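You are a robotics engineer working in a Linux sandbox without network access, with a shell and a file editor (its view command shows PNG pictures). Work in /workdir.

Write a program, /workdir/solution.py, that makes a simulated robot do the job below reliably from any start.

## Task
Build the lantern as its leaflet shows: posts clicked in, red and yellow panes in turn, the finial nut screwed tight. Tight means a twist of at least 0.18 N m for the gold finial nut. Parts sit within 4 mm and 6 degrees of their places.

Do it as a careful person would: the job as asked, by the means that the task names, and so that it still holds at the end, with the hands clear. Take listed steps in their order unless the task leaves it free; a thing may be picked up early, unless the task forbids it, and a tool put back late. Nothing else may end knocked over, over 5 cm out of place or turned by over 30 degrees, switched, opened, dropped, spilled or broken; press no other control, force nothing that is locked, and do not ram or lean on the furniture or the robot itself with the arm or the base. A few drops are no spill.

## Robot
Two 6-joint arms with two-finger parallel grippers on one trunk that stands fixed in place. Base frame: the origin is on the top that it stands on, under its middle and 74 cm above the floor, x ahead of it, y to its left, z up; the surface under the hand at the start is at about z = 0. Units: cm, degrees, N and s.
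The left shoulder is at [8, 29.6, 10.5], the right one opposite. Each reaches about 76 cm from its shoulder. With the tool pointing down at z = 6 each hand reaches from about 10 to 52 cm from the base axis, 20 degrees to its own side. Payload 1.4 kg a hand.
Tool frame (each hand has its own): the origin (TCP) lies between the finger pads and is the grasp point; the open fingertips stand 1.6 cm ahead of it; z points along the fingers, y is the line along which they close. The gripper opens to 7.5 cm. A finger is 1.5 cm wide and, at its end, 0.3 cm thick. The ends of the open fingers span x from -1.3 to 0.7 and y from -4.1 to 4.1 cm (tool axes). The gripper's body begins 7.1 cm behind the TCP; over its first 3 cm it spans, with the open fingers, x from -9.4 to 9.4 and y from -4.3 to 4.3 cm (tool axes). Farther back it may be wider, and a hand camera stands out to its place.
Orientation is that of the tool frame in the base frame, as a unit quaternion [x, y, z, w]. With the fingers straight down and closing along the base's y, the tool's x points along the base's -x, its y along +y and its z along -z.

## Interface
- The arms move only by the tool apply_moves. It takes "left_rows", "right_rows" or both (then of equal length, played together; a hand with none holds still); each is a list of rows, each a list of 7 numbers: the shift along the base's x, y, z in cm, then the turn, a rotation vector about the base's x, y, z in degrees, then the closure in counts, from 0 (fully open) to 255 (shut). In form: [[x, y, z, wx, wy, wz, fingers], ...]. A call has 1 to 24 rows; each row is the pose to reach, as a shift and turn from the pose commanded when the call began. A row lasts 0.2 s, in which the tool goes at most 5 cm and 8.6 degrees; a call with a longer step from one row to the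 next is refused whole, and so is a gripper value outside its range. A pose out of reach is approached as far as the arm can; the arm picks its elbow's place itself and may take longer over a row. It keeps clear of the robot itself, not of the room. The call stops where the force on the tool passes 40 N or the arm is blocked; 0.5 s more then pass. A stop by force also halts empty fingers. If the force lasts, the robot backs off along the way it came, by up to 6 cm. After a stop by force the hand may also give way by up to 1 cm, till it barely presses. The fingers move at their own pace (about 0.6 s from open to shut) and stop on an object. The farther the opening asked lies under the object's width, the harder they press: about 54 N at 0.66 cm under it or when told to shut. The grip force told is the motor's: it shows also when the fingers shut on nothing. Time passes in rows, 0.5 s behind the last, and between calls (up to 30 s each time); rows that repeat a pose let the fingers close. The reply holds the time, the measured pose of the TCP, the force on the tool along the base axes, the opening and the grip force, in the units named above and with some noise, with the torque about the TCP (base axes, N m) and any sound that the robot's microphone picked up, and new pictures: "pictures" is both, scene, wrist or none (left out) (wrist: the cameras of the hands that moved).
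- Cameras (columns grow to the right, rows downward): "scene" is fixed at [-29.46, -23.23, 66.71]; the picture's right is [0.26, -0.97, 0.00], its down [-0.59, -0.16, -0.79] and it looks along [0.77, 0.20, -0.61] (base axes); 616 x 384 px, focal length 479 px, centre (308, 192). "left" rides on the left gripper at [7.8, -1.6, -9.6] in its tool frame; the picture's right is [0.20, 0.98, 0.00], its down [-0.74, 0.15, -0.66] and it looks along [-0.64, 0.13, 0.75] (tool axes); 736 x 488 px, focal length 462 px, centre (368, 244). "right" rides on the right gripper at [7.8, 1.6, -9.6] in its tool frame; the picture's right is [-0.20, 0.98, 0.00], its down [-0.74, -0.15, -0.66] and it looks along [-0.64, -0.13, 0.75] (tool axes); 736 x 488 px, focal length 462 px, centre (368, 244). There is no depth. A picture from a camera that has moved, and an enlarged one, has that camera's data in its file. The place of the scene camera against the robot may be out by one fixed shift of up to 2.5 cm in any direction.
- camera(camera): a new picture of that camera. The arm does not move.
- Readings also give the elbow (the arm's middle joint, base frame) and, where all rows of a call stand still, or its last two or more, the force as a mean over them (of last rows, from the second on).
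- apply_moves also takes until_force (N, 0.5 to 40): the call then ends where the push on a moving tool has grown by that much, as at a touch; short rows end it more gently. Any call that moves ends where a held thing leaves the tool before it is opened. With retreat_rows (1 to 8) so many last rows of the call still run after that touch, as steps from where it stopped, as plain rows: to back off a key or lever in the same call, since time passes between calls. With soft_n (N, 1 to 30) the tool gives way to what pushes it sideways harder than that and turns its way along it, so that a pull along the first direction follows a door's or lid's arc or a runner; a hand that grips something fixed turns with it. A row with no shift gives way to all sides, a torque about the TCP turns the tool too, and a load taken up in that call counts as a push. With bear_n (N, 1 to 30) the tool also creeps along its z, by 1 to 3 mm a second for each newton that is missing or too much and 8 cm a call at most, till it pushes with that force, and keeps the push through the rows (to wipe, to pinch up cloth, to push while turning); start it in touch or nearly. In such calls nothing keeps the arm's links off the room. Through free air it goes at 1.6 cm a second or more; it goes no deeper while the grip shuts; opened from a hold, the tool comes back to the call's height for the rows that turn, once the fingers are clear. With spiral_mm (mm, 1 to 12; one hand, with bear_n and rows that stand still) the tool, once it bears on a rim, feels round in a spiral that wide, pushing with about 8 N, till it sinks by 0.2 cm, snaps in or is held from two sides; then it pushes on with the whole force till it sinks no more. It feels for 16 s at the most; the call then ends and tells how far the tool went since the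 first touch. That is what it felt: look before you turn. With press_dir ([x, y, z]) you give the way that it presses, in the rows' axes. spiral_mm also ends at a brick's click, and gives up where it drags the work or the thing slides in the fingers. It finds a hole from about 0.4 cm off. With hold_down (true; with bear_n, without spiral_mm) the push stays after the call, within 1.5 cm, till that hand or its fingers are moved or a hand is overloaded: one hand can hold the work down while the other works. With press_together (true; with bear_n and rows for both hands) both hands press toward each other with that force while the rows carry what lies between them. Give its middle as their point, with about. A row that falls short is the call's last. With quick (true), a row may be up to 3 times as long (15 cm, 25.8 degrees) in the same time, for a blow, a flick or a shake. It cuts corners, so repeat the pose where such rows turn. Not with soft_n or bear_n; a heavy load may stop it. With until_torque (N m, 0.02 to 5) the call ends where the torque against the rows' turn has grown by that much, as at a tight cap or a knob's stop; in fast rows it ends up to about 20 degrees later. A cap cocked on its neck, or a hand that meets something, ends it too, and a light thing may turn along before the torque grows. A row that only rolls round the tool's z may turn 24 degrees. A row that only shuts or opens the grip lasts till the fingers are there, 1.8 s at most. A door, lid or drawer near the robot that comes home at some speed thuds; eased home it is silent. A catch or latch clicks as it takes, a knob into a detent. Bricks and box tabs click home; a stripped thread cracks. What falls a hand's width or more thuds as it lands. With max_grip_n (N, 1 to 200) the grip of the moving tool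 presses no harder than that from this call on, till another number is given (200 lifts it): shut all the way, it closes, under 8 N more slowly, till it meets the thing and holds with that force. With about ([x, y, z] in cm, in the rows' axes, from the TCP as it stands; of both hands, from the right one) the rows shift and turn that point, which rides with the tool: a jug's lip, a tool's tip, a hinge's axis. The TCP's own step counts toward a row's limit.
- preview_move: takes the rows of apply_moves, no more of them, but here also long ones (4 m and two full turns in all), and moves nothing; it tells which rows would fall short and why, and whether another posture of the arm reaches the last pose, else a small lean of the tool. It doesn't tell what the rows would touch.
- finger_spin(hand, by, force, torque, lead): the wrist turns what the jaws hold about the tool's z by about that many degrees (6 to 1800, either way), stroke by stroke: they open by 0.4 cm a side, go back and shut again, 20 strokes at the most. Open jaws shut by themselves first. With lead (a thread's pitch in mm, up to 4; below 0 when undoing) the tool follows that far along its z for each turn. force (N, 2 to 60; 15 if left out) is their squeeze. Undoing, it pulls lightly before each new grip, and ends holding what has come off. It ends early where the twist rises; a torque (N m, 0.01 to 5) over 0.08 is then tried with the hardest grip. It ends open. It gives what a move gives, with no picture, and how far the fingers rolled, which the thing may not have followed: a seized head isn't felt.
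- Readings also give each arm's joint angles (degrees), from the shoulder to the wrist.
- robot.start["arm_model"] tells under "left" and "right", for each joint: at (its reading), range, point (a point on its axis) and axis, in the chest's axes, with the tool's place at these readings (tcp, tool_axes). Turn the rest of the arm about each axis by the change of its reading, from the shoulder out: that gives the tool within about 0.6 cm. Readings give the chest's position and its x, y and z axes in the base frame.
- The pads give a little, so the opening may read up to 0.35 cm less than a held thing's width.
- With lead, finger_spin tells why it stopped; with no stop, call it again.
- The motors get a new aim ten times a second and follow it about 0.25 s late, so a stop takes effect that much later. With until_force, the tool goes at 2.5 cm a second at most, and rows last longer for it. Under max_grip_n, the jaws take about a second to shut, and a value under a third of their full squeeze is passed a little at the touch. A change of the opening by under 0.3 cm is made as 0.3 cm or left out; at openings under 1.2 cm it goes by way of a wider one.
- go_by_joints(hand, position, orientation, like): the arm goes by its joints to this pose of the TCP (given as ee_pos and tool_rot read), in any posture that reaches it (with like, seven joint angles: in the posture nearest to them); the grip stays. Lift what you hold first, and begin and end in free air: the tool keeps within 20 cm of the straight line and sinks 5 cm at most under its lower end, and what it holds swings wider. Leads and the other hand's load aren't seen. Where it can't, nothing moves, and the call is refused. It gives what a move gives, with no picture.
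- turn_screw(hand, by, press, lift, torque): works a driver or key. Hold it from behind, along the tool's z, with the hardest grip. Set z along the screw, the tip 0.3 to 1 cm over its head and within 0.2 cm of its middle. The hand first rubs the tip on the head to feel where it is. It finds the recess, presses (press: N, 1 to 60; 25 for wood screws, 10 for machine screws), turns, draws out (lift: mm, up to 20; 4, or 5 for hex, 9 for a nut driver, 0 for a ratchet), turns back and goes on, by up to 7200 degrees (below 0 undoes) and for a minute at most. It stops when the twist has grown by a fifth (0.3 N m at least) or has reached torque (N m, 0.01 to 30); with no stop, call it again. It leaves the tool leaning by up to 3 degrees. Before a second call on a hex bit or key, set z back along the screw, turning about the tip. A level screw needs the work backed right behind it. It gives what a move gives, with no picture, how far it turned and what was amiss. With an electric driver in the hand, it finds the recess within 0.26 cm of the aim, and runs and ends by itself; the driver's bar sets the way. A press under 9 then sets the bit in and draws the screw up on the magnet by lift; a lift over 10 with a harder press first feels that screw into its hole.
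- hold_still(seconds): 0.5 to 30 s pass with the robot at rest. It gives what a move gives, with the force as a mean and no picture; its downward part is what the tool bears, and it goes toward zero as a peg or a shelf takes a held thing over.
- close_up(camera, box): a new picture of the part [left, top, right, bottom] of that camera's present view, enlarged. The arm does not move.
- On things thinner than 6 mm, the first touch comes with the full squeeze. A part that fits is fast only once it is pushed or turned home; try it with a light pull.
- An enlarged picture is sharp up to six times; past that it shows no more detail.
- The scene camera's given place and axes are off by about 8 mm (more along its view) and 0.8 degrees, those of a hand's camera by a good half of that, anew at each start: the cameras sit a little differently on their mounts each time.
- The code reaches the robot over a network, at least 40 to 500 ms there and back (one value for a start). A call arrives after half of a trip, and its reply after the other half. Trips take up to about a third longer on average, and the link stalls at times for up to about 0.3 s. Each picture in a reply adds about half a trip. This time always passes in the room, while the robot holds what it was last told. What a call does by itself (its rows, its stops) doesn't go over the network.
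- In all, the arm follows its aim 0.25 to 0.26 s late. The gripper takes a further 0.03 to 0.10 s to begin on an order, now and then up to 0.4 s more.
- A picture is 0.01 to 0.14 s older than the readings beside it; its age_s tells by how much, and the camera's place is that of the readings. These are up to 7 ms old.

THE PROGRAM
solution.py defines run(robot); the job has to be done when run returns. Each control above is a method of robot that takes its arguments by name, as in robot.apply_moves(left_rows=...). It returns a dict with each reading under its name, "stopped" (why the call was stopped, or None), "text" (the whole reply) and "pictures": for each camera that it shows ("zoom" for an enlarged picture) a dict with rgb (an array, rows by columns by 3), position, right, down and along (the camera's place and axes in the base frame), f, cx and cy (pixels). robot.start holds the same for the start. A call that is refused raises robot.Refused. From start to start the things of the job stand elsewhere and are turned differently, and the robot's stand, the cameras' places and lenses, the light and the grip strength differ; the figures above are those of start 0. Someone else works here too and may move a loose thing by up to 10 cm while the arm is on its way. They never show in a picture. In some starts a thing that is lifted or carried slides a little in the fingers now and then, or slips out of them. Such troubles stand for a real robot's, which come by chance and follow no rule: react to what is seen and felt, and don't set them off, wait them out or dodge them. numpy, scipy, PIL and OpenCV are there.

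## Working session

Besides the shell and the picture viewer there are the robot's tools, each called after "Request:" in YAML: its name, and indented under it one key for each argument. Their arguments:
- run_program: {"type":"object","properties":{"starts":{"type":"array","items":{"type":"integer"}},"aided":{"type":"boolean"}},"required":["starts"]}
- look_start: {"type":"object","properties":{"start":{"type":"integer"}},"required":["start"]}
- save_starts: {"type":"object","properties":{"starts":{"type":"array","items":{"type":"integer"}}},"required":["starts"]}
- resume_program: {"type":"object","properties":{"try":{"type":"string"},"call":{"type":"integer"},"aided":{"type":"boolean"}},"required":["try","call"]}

Start 0 reads:
time: 0.0
left_ee_pos: [38.86, 21.89, 13.37]
left_tool_rot: [0.003, 1.0, -0.003, 0.001]
left_contact_force: [-1.4, 0.6, 0.0]
left_ft_torque: [0.02, 0.01, -0.02]
left_width: 7.5
left_finger_force: 0.0
left_joint angles: [12.2, 24.6, 0.0, 72.6, 82.6, 89.7, 11.9]
left_elbow: [18.7, 27.3, 34.52]
right_ee_pos: [39.84, -29.76, 13.1]
right_tool_rot: [0.002, 1.0, 0.002, 0.001]
right_contact_force: [-0.3, 0.3, -0.1]
right_ft_torque: [0.0, -0.03, -0.03]
right_width: 7.5
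right_finger_force: 0.1
right_joint angles: [0.2, 24.9, 0.0, 72.8, 82.2, 89.8, 0.6]
right_elbow: [19.09, -29.89, 34.5]
chest position: [-0.0, 0.01, 10.5]
chest axes: [[1.0, 0.0, 0.0], [0.0, 1.0, 0.0], [0.0, 0.0, 1.0]]
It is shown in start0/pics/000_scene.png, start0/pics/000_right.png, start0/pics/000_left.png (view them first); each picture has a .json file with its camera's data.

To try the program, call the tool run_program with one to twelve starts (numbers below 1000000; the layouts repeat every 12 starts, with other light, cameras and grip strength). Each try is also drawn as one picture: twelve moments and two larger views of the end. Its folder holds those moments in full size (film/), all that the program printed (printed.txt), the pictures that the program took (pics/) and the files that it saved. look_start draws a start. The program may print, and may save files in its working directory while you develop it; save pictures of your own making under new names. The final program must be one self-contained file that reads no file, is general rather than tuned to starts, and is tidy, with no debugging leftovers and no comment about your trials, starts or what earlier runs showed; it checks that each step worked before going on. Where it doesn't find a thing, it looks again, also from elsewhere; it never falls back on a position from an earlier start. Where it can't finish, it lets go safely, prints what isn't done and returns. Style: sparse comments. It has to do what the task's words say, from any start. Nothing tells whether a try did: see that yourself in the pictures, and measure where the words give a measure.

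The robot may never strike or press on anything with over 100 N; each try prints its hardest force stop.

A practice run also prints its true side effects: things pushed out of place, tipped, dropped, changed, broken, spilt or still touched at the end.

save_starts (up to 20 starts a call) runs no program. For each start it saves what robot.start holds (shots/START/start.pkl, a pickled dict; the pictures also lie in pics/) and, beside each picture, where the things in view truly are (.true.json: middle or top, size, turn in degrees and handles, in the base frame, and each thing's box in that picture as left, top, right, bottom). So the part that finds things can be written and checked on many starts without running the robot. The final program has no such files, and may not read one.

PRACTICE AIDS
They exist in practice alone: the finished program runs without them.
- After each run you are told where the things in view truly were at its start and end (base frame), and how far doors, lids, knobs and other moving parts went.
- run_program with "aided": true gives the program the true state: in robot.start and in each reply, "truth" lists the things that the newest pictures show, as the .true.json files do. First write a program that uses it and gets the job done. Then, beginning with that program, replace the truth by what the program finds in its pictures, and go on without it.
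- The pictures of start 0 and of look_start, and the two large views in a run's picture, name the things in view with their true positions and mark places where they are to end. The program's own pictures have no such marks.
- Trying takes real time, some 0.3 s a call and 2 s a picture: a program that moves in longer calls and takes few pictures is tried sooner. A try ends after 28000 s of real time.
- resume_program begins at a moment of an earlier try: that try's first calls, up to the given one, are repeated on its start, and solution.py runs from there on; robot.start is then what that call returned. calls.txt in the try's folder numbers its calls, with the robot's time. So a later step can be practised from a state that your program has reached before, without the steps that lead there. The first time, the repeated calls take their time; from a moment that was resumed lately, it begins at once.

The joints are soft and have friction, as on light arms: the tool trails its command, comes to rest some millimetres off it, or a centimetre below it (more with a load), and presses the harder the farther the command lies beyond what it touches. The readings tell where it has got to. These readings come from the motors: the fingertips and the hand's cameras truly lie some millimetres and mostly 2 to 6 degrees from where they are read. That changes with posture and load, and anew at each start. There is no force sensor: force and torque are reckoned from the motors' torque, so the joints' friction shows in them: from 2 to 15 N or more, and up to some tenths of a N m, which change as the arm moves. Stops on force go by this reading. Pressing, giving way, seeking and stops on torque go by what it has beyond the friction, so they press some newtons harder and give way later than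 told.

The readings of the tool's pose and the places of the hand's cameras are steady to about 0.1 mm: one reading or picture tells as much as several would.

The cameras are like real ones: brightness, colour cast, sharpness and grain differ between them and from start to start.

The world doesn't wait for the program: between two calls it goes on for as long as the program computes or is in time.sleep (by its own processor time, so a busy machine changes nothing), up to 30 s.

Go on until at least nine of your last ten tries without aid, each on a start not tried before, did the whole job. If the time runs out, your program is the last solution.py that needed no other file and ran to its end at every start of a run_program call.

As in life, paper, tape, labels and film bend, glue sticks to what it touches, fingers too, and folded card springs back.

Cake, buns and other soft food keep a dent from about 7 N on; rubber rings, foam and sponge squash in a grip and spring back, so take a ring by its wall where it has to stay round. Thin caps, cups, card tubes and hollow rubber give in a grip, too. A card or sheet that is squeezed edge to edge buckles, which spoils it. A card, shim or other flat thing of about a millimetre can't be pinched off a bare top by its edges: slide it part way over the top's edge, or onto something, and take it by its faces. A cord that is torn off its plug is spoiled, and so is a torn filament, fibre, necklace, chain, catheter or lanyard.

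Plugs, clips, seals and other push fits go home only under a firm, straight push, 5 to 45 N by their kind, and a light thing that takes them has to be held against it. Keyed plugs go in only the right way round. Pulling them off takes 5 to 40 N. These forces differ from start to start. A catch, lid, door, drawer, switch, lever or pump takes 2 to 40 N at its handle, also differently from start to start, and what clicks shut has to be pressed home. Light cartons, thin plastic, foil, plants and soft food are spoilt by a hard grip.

```bash
cd /workdir; ls -laR . | head -50; cat start0/pics/*.json; nproc; free -g; python3 -V
```

```text
.:
total 16
drwxr-xr-x  4 agent agent 4096 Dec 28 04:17 .
drwxr-xr-x 22 root  root  4096 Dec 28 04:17 ..
drwxr-xr-x  2 agent agent 4096 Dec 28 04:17 pics
drwxr-xr-x  3 agent agent 4096 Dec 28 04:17 start0

./pics:
total 8
drwxr-xr-x 2 agent agent 4096 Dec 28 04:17 .
drwxr-xr-x 4 agent agent 4096 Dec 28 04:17 ..

./start0:
total 12
drwxr-xr-x 3 agent agent 4096 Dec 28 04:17 .
drwxr-xr-x 4 agent agent 4096 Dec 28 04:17 ..
drwxr-xr-x 2 agent agent 4096 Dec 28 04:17 pics

./start0/pics:
total 1216
drwxr-xr-x 2 agent agent   4096 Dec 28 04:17 .
drwxr-xr-x 3 agent agent   4096 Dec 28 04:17 ..
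-rw-r--r-- 1 agent agent    192 Jan  1  1970 000_left.json
-rw-r--r-- 1 agent agent 401598 Jan  1  1970 000_left.png
-rw-r--r-- 1 agent agent    196 Jan  1  1970 000_right.json
-rw-r--r-- 1 agent agent 464794 Jan  1  1970 000_right.png
-rw-r--r-- 1 agent agent    197 Jan  1  1970 000_scene.json
-rw-r--r-- 1 agent agent 349297 Jan  1  1970 000_scene.png
{"position": [31.0, 20.42, 23.05], "right": [-0.198, 0.9802, -0.0067], "down": [0.737, 0.1533, 0.6583], "along": [0.6463, 0.1254, -0.7527], "f": 461.9, "cx": 368.0, "cy": 244.0, "age_s": 0.03}{"position": [31.96, -28.09, 22.69], "right": [0.2078, 0.9781, 0.0039], "down": [0.7355, -0.159, 0.6586], "along": [0.6449, -0.1339, -0.7525], "f": 461.9, "cx": 368.0, "cy": 244.0, "age_s": 0.027}{"position": [-29.46, -23.23, 66.71], "right": [0.2558, -0.9667, 0.0], "down": [-0.5909, -0.1563, -0.7914], "along": [0.7651, 0.2024, -0.6112], "f": 479.4, "cx": 308.0, "cy": 192.0, "age_s": 0.057}2
               total        used        free      shared  buff/cache   available
Mem:               3           0           3           0           0           3
Swap:              0           0           0
Python 3.13.15
```

View /workdir/start0/pics/000_scene.png

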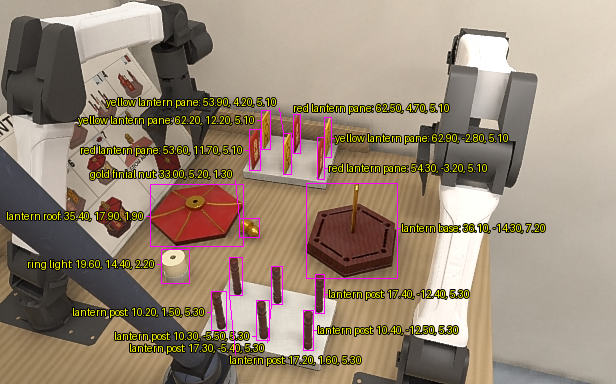

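View /workdir/start0/pics/000_right.png

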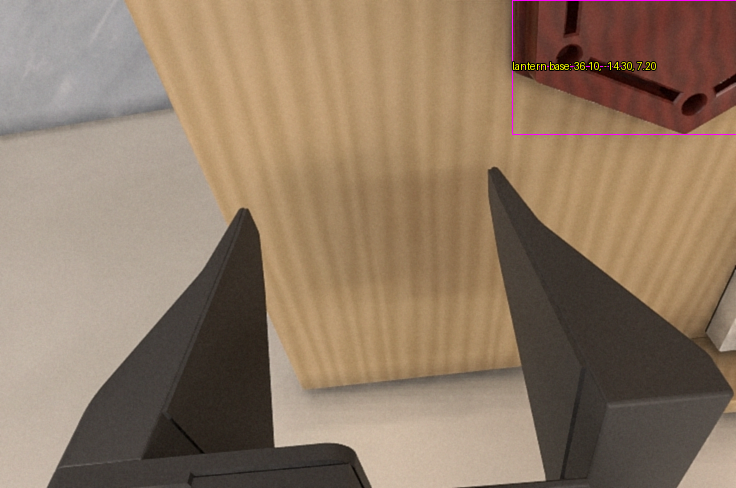

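View /workdir/start0/pics/000_left.png

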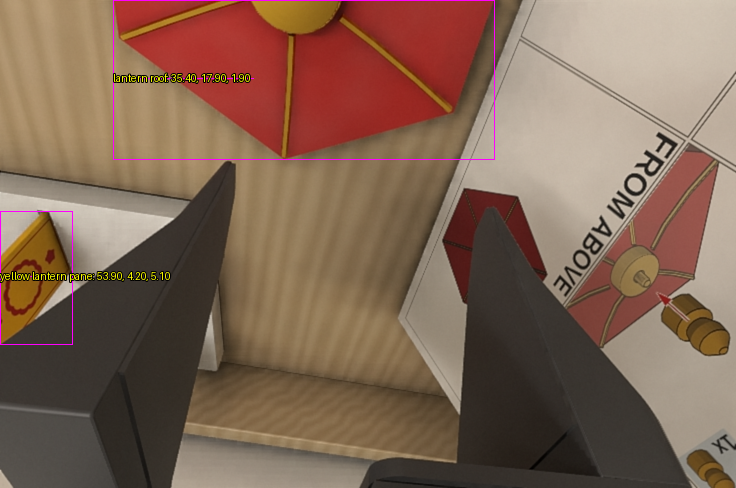

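Request:
save_starts:
  starts: [0,1,2,3,4,5,6,7,8,9,10,11]

```text
shots/0: start.pkl, pics/000_scene.true.json, pics/000_right.true.json, pics/000_left.true.json
shots/1: start.pkl, pics/000_scene.true.json, pics/000_right.true.json, pics/000_left.true.json
shots/2: start.pkl, pics/000_scene.true.json, pics/000_right.true.json, pics/000_left.true.json
shots/3: start.pkl, pics/000_scene.true.json, pics/000_right.true.json, pics/000_left.true.json
shots/4: start.pkl, pics/000_scene.true.json, pics/000_right.true.json, pics/000_left.true.json
shots/5: start.pkl, pics/000_scene.true.json, pics/000_right.true.json, pics/000_left.true.json
shots/6: start.pkl, pics/000_scene.true.json, pics/000_right.true.json, pics/000_left.true.json
shots/7: start.pkl, pics/000_scene.true.json, pics/000_right.true.json, pics/000_left.true.json
shots/8: start.pkl, pics/000_scene.true.json, pics/000_right.true.json, pics/000_left.true.json
shots/9: start.pkl, pics/000_scene.true.json, pics/000_right.true.json, pics/000_left.true.json
shots/10: start.pkl, pics/000_scene.true.json, pics/000_right.true.json, pics/000_left.true.json
shots/11: start.pkl, pics/000_scene.true.json, pics/000_right.true.json, pics/000_left.true.json
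```

Request:
look_start:
  start: 1

```text
time: 0.0
left_ee_pos: [40.0, 29.74, 11.7]
left_tool_rot: [-0.002, 1.0, -0.003, 0.005]
left_contact_force: [-1.7, 1.0, 0.6]
left_ft_torque: [-0.01, -0.01, 0.0]
left_width: 7.5
left_finger_force: 0.1
left_joint angles: [0.2, 24.6, 0.0, 76.3, 78.6, 89.7, 0.5]
left_elbow: [18.99, 29.91, 34.5]
right_ee_pos: [39.76, -29.78, 13.12]
right_tool_rot: [0.003, 1.0, 0.002, -0.001]
right_contact_force: [-0.6, 0.2, -0.2]
right_ft_torque: [0.01, -0.01, 0.0]
right_width: 7.5
right_finger_force: 0.1
right_joint angles: [0.2, 24.9, 0.0, 72.7, 82.5, 89.8, 0.5]
right_elbow: [19.1, -30.0, 34.51]
chest position: [0.01, -0.01, 10.49]
chest axes: [[1.0, 0.0, 0.0], [0.0, 1.0, 0.0], [0.0, 0.0, 1.0]]
pictures: runs/002_start1/pics/000_scene.png, runs/002_start1/pics/000_right.png, runs/002_start1/pics/000_left.png
```

```bash
cd /workdir; ls shots/0 shots/0/pics; cat shots/0/pics/000_scene.true.json; python3 -c "
import pickle
d=pickle.load(open('shots/0/start.pkl','rb'))
for k,v in d.items():
    if k=='pictures':
        for c,p in v.items(): print(c,{a:(b.shape if hasattr(b,'shape') else b) for a,b in p.items()})
    else: print(k,repr(v))
"; pip list 2>/dev/null
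```

```text
shots/0:
pics
start.pkl

shots/0/pics:
000_left.json
000_left.png
000_left.true.json
000_right.json
000_right.png
000_right.true.json
000_scene.json
000_scene.png
000_scene.true.json
{"time_s": 0.0, "things": [{"name": "lantern base", "centre": [36.1, -14.3, 7.2], "size": [18.7, 16.3, 14.3], "yaw": 63.0, "tilt": 0, "foot_top_z": [0.0, 14.3], "box": [306, 183, 397, 278]}, {"name": "red lantern pane", "centre": [54.3, -3.2, 5.1], "size": [5.1, 0.4, 9.1], "yaw": 3.0, "tilt": 0, "foot_top_z": [0.5, 9.6], "box": [317, 137, 324, 179]}, {"name": "yellow lantern pane", "centre": [62.9, -2.8, 5.1], "size": [5.1, 0.4, 9.1], "yaw": 3.0, "tilt": 0, "foot_top_z": [0.5, 9.6], "box": [324, 117, 331, 157]}, {"name": "red lantern pane", "centre": [62.5, 4.7, 5.1], "size": [5.1, 0.4, 9.1], "yaw": 3.0, "tilt": 0, "foot_top_z": [0.5, 9.6], "box": [293, 114, 300, 153]}, {"name": "yellow lantern pane", "centre": [53.9, 4.2, 5.1], "size": [5.1, 0.4, 9.1], "yaw": 3.0, "tilt": 0, "foot_top_z": [0.5, 9.6], "box": [283, 133, 291, 174]}, {"name": "red lantern pane", "centre": [53.6, 11.7, 5.1], "size": [5.1, 0.4, 9.1], "yaw": 3.0, "tilt": 0, "foot_top_z": [0.5, 9.6], "box": [249, 129, 260, 170]}, {"name": "yellow lantern pane", "centre": [62.2, 12.2, 5.1], "size": [5.1, 0.4, 9.1], "yaw": 3.0, "tilt": 0, "foot_top_z": [0.5, 9.6], "box": [261, 110, 270, 149]}, {"name": "ring light", "centre": [19.6, 14.4, 2.2], "size": [4.1, 4.1, 4.4], "yaw": -33.0, "tilt": 0, "foot_top_z": [0.0, 4.4], "box": [161, 249, 189, 283]}, {"name": "lantern roof", "centre": [35.4, 17.9, 1.9], "size": [18.8, 16.3, 3.7], "yaw": 0.0, "tilt": 0, "foot_top_z": [0.0, 3.7], "box": [150, 184, 243, 246]}, {"name": "lantern post", "centre": [10.4, -12.5, 5.3], "size": [1.4, 1.4, 9.0], "yaw": 1.0, "tilt": 0, "foot_top_z":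 [0.8, 9.8], "box": [303, 310, 313, 350]}, {"name": "lantern post", "centre": [17.4, -12.4, 5.3], "size": [1.4, 1.4, 9.0], "yaw": 1.0, "tilt": 0, "foot_top_z": [0.8, 9.8], "box": [315, 274, 324, 313]}, {"name": "lantern post", "centre": [10.3, -5.5, 5.3], "size": [1.4, 1.4, 9.0], "yaw": 1.0, "tilt": 0, "foot_top_z": [0.8, 9.8], "box": [256, 300, 269, 340]}, {"name": "lantern post", "centre": [17.3, -5.4, 5.3], "size": [1.4, 1.4, 9.0], "yaw": 1.0, "tilt": 0, "foot_top_z": [0.8, 9.8], "box": [271, 266, 282, 304]}, {"name": "lantern post", "centre": [10.2, 1.5, 5.3], "size": [1.4, 1.4, 9.0], "yaw": 1.0, "tilt": 0, "foot_top_z": [0.8, 9.8], "box": [211, 291, 226, 330]}, {"name": "lantern post", "centre": [17.2, 1.6, 5.3], "size": [1.4, 1.4, 9.0], "yaw": 1.0, "tilt": 0, "foot_top_z": [0.8, 9.8], "box": [229, 257, 242, 295]}, {"name": "gold finial nut", "centre": [33.0, 5.2, 1.3], "size": [2.8, 2.8, 3.7], "yaw": -111.0, "tilt": 101, "foot_top_z": [-0.4, 3.0], "box": [239, 218, 259, 237]}]}stopped None
text 'time: 0.0\nleft_ee_pos: [38.86, 21.89, 13.37]\nleft_tool_rot: [0.003, 1.0, -0.003, 0.001]\nleft_contact_force: [-1.4, 0.6, 0.0]\nleft_ft_torque: [0.02, 0.01, -0.02]\nleft_width: 7.5\nleft_finger_force: 0.0\nleft_joint angles: [12.2, 24.6, 0.0, 72.6, 82.6, 89.7, 11.9]\nleft_elbow: [18.7, 27.3, 34.52]\nright_ee_pos: [39.84, -29.76, 13.1]\nright_tool_rot: [0.002, 1.0, 0.002, 0.001]\nright_contact_force: [-0.3, 0.3, -0.1]\nright_ft_torque: [0.0, -0.03, -0.03]\nright_width: 7.5\nright_finger_force: 0.1\nright_joint angles: [0.2, 24.9, 0.0, 72.8, 82.2, 89.8, 0.6]\nright_elbow: [19.09, -29.89, 34.5]\nchest position: [-0.0, 0.01, 10.5]\nchest axes: [[1.0, 0.0, 0.0], [0.0, 1.0, 0.0], [0.0, 0.0, 1.0]]'
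time 0.0
left_ee_pos [38.86, 21.89, 13.37]
left_tool_rot [0.003, 1.0, -0.003, 0.001]
left_contact_force [-1.4, 0.6, 0.0]
left_ft_torque [0.02, 0.01, -0.02]
left_width 7.5
left_finger_force 0.0
left_joint angles [12.2, 24.6, 0.0, 72.6, 82.6, 89.7, 11.9]
left_elbow [18.7, 27.3, 34.52]
right_ee_pos [39.84, -29.76, 13.1]
right_tool_rot [0.002, 1.0, 0.002, 0.001]
right_contact_force [-0.3, 0.3, -0.1]
right_ft_torque [0.0, -0.03, -0.03]
right_width 7.5
right_finger_force 0.1
right_joint angles [0.2, 24.9, 0.0, 72.8, 82.2, 89.8, 0.6]
right_elbow [19.09, -29.89, 34.5]
chest position [-0.0, 0.01, 10.5]
chest axes [[1.0, 0.0, 0.0], [0.0, 1.0, 0.0], [0.0, 0.0, 1.0]]
scene {'position': (3,), 'right': (3,), 'down': (3,), 'along': (3,), 'f': 479.4, 'cx': 308.0, 'cy': 192.0, 'age_s': 0.057, 'rgb': (384, 616, 3)}
right {'position': (3,), 'right': (3,), 'down': (3,), 'along': (3,), 'f': 461.9, 'cx': 368.0, 'cy': 244.0, 'age_s': 0.027, 'rgb': (488, 736, 3)}
left {'position': (3,), 'right': (3,), 'down': (3,), 'along': (3,), 'f': 461.9, 'cx': 368.0, 'cy': 244.0, 'age_s': 0.03, 'rgb': (488, 736, 3)}
arm_model {'left': {'at': [12.16, 24.61, 0.0, 72.56, 82.62, 89.69, 11.85], 'range': [[-148.0, 173.0], [-88.0, 118.0], [0.0, 0.0], [2.0, 175.0], [-88.0, 88.0], [2.0, 178.0], [-118.0, 118.0]], 'point': [[6.0, 30.0, -4.09], [7.95, 29.58, 0.0], [7.95, 29.58, 0.0], [18.7, 27.26, 24.01], [43.2, 21.98, 26.9], [47.08, 21.15, 19.52], [43.23, 21.96, 15.97]], 'axis': [[0.0, 0.0, -1.0], [0.2106, 0.9776, 0.0], [0.0, 0.0, 0.0], [0.2106, 0.9776, 0.0], [0.2106, 0.9776, 0.0], [0.9776, -0.2106, 0.0037], [-0.0025, 0.0061, 1.0]], 'slides': [False, False, False, False, False, False, False], 'tcp': [38.86, 21.9, 2.86], 'tool_axes': [[-1.0, 0.0054, -0.0025], [0.0054, 1.0, -0.0061], [0.0025, -0.0061, -1.0]]}, 'right':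 {'at': [0.23, 24.87, 0.0, 72.76, 82.23, 89.81, 0.56], 'range': [[-148.0, 173.0], [-88.0, 118.0], [0.0, 0.0], [2.0, 175.0], [-88.0, 88.0], [2.0, 178.0], [-118.0, 118.0]], 'point': [[6.0, -30.0, -4.09], [8.0, -29.99, 0.0], [8.0, -29.99, 0.0], [19.1, -29.94, 23.96], [44.18, -29.84, 26.65], [48.15, -29.83, 19.26], [44.21, -29.83, 15.72]], 'axis': [[0.0, 0.0, 1.0], [-0.004, 1.0, 0.0], [0.0, 0.0, 0.0], [-0.004, 1.0, 0.0], [-0.004, 1.0, 0.0], [-1.0, -0.004, -0.0025], [0.0025, 0.0034, -1.0]], 'slides': [False, False, False, False, False, False, False], 'tcp': [39.84, -29.76, 2.61], 'tool_axes': [[-1.0, 0.0057, -0.0024], [0.0057, 1.0, 0.0034], [0.0025, 0.0034, -1.0]]}}
```

```bash
cd /workdir; mkdir -p w; python3 -c "
from PIL import Image
for g in range(3):
    im=Image.new('RGB',(616*2,384*2))
    for i in range(4):
        im.paste(Image.open(f'shots/{g*4+i}/pics/000_scene.png'),((i%2)*616,(i//2)*384))
    im=im.resize((1848,1152),Image.LANCZOS)
    im.save(f'w/m{g}.png')
"
```

```text
(no output)
```

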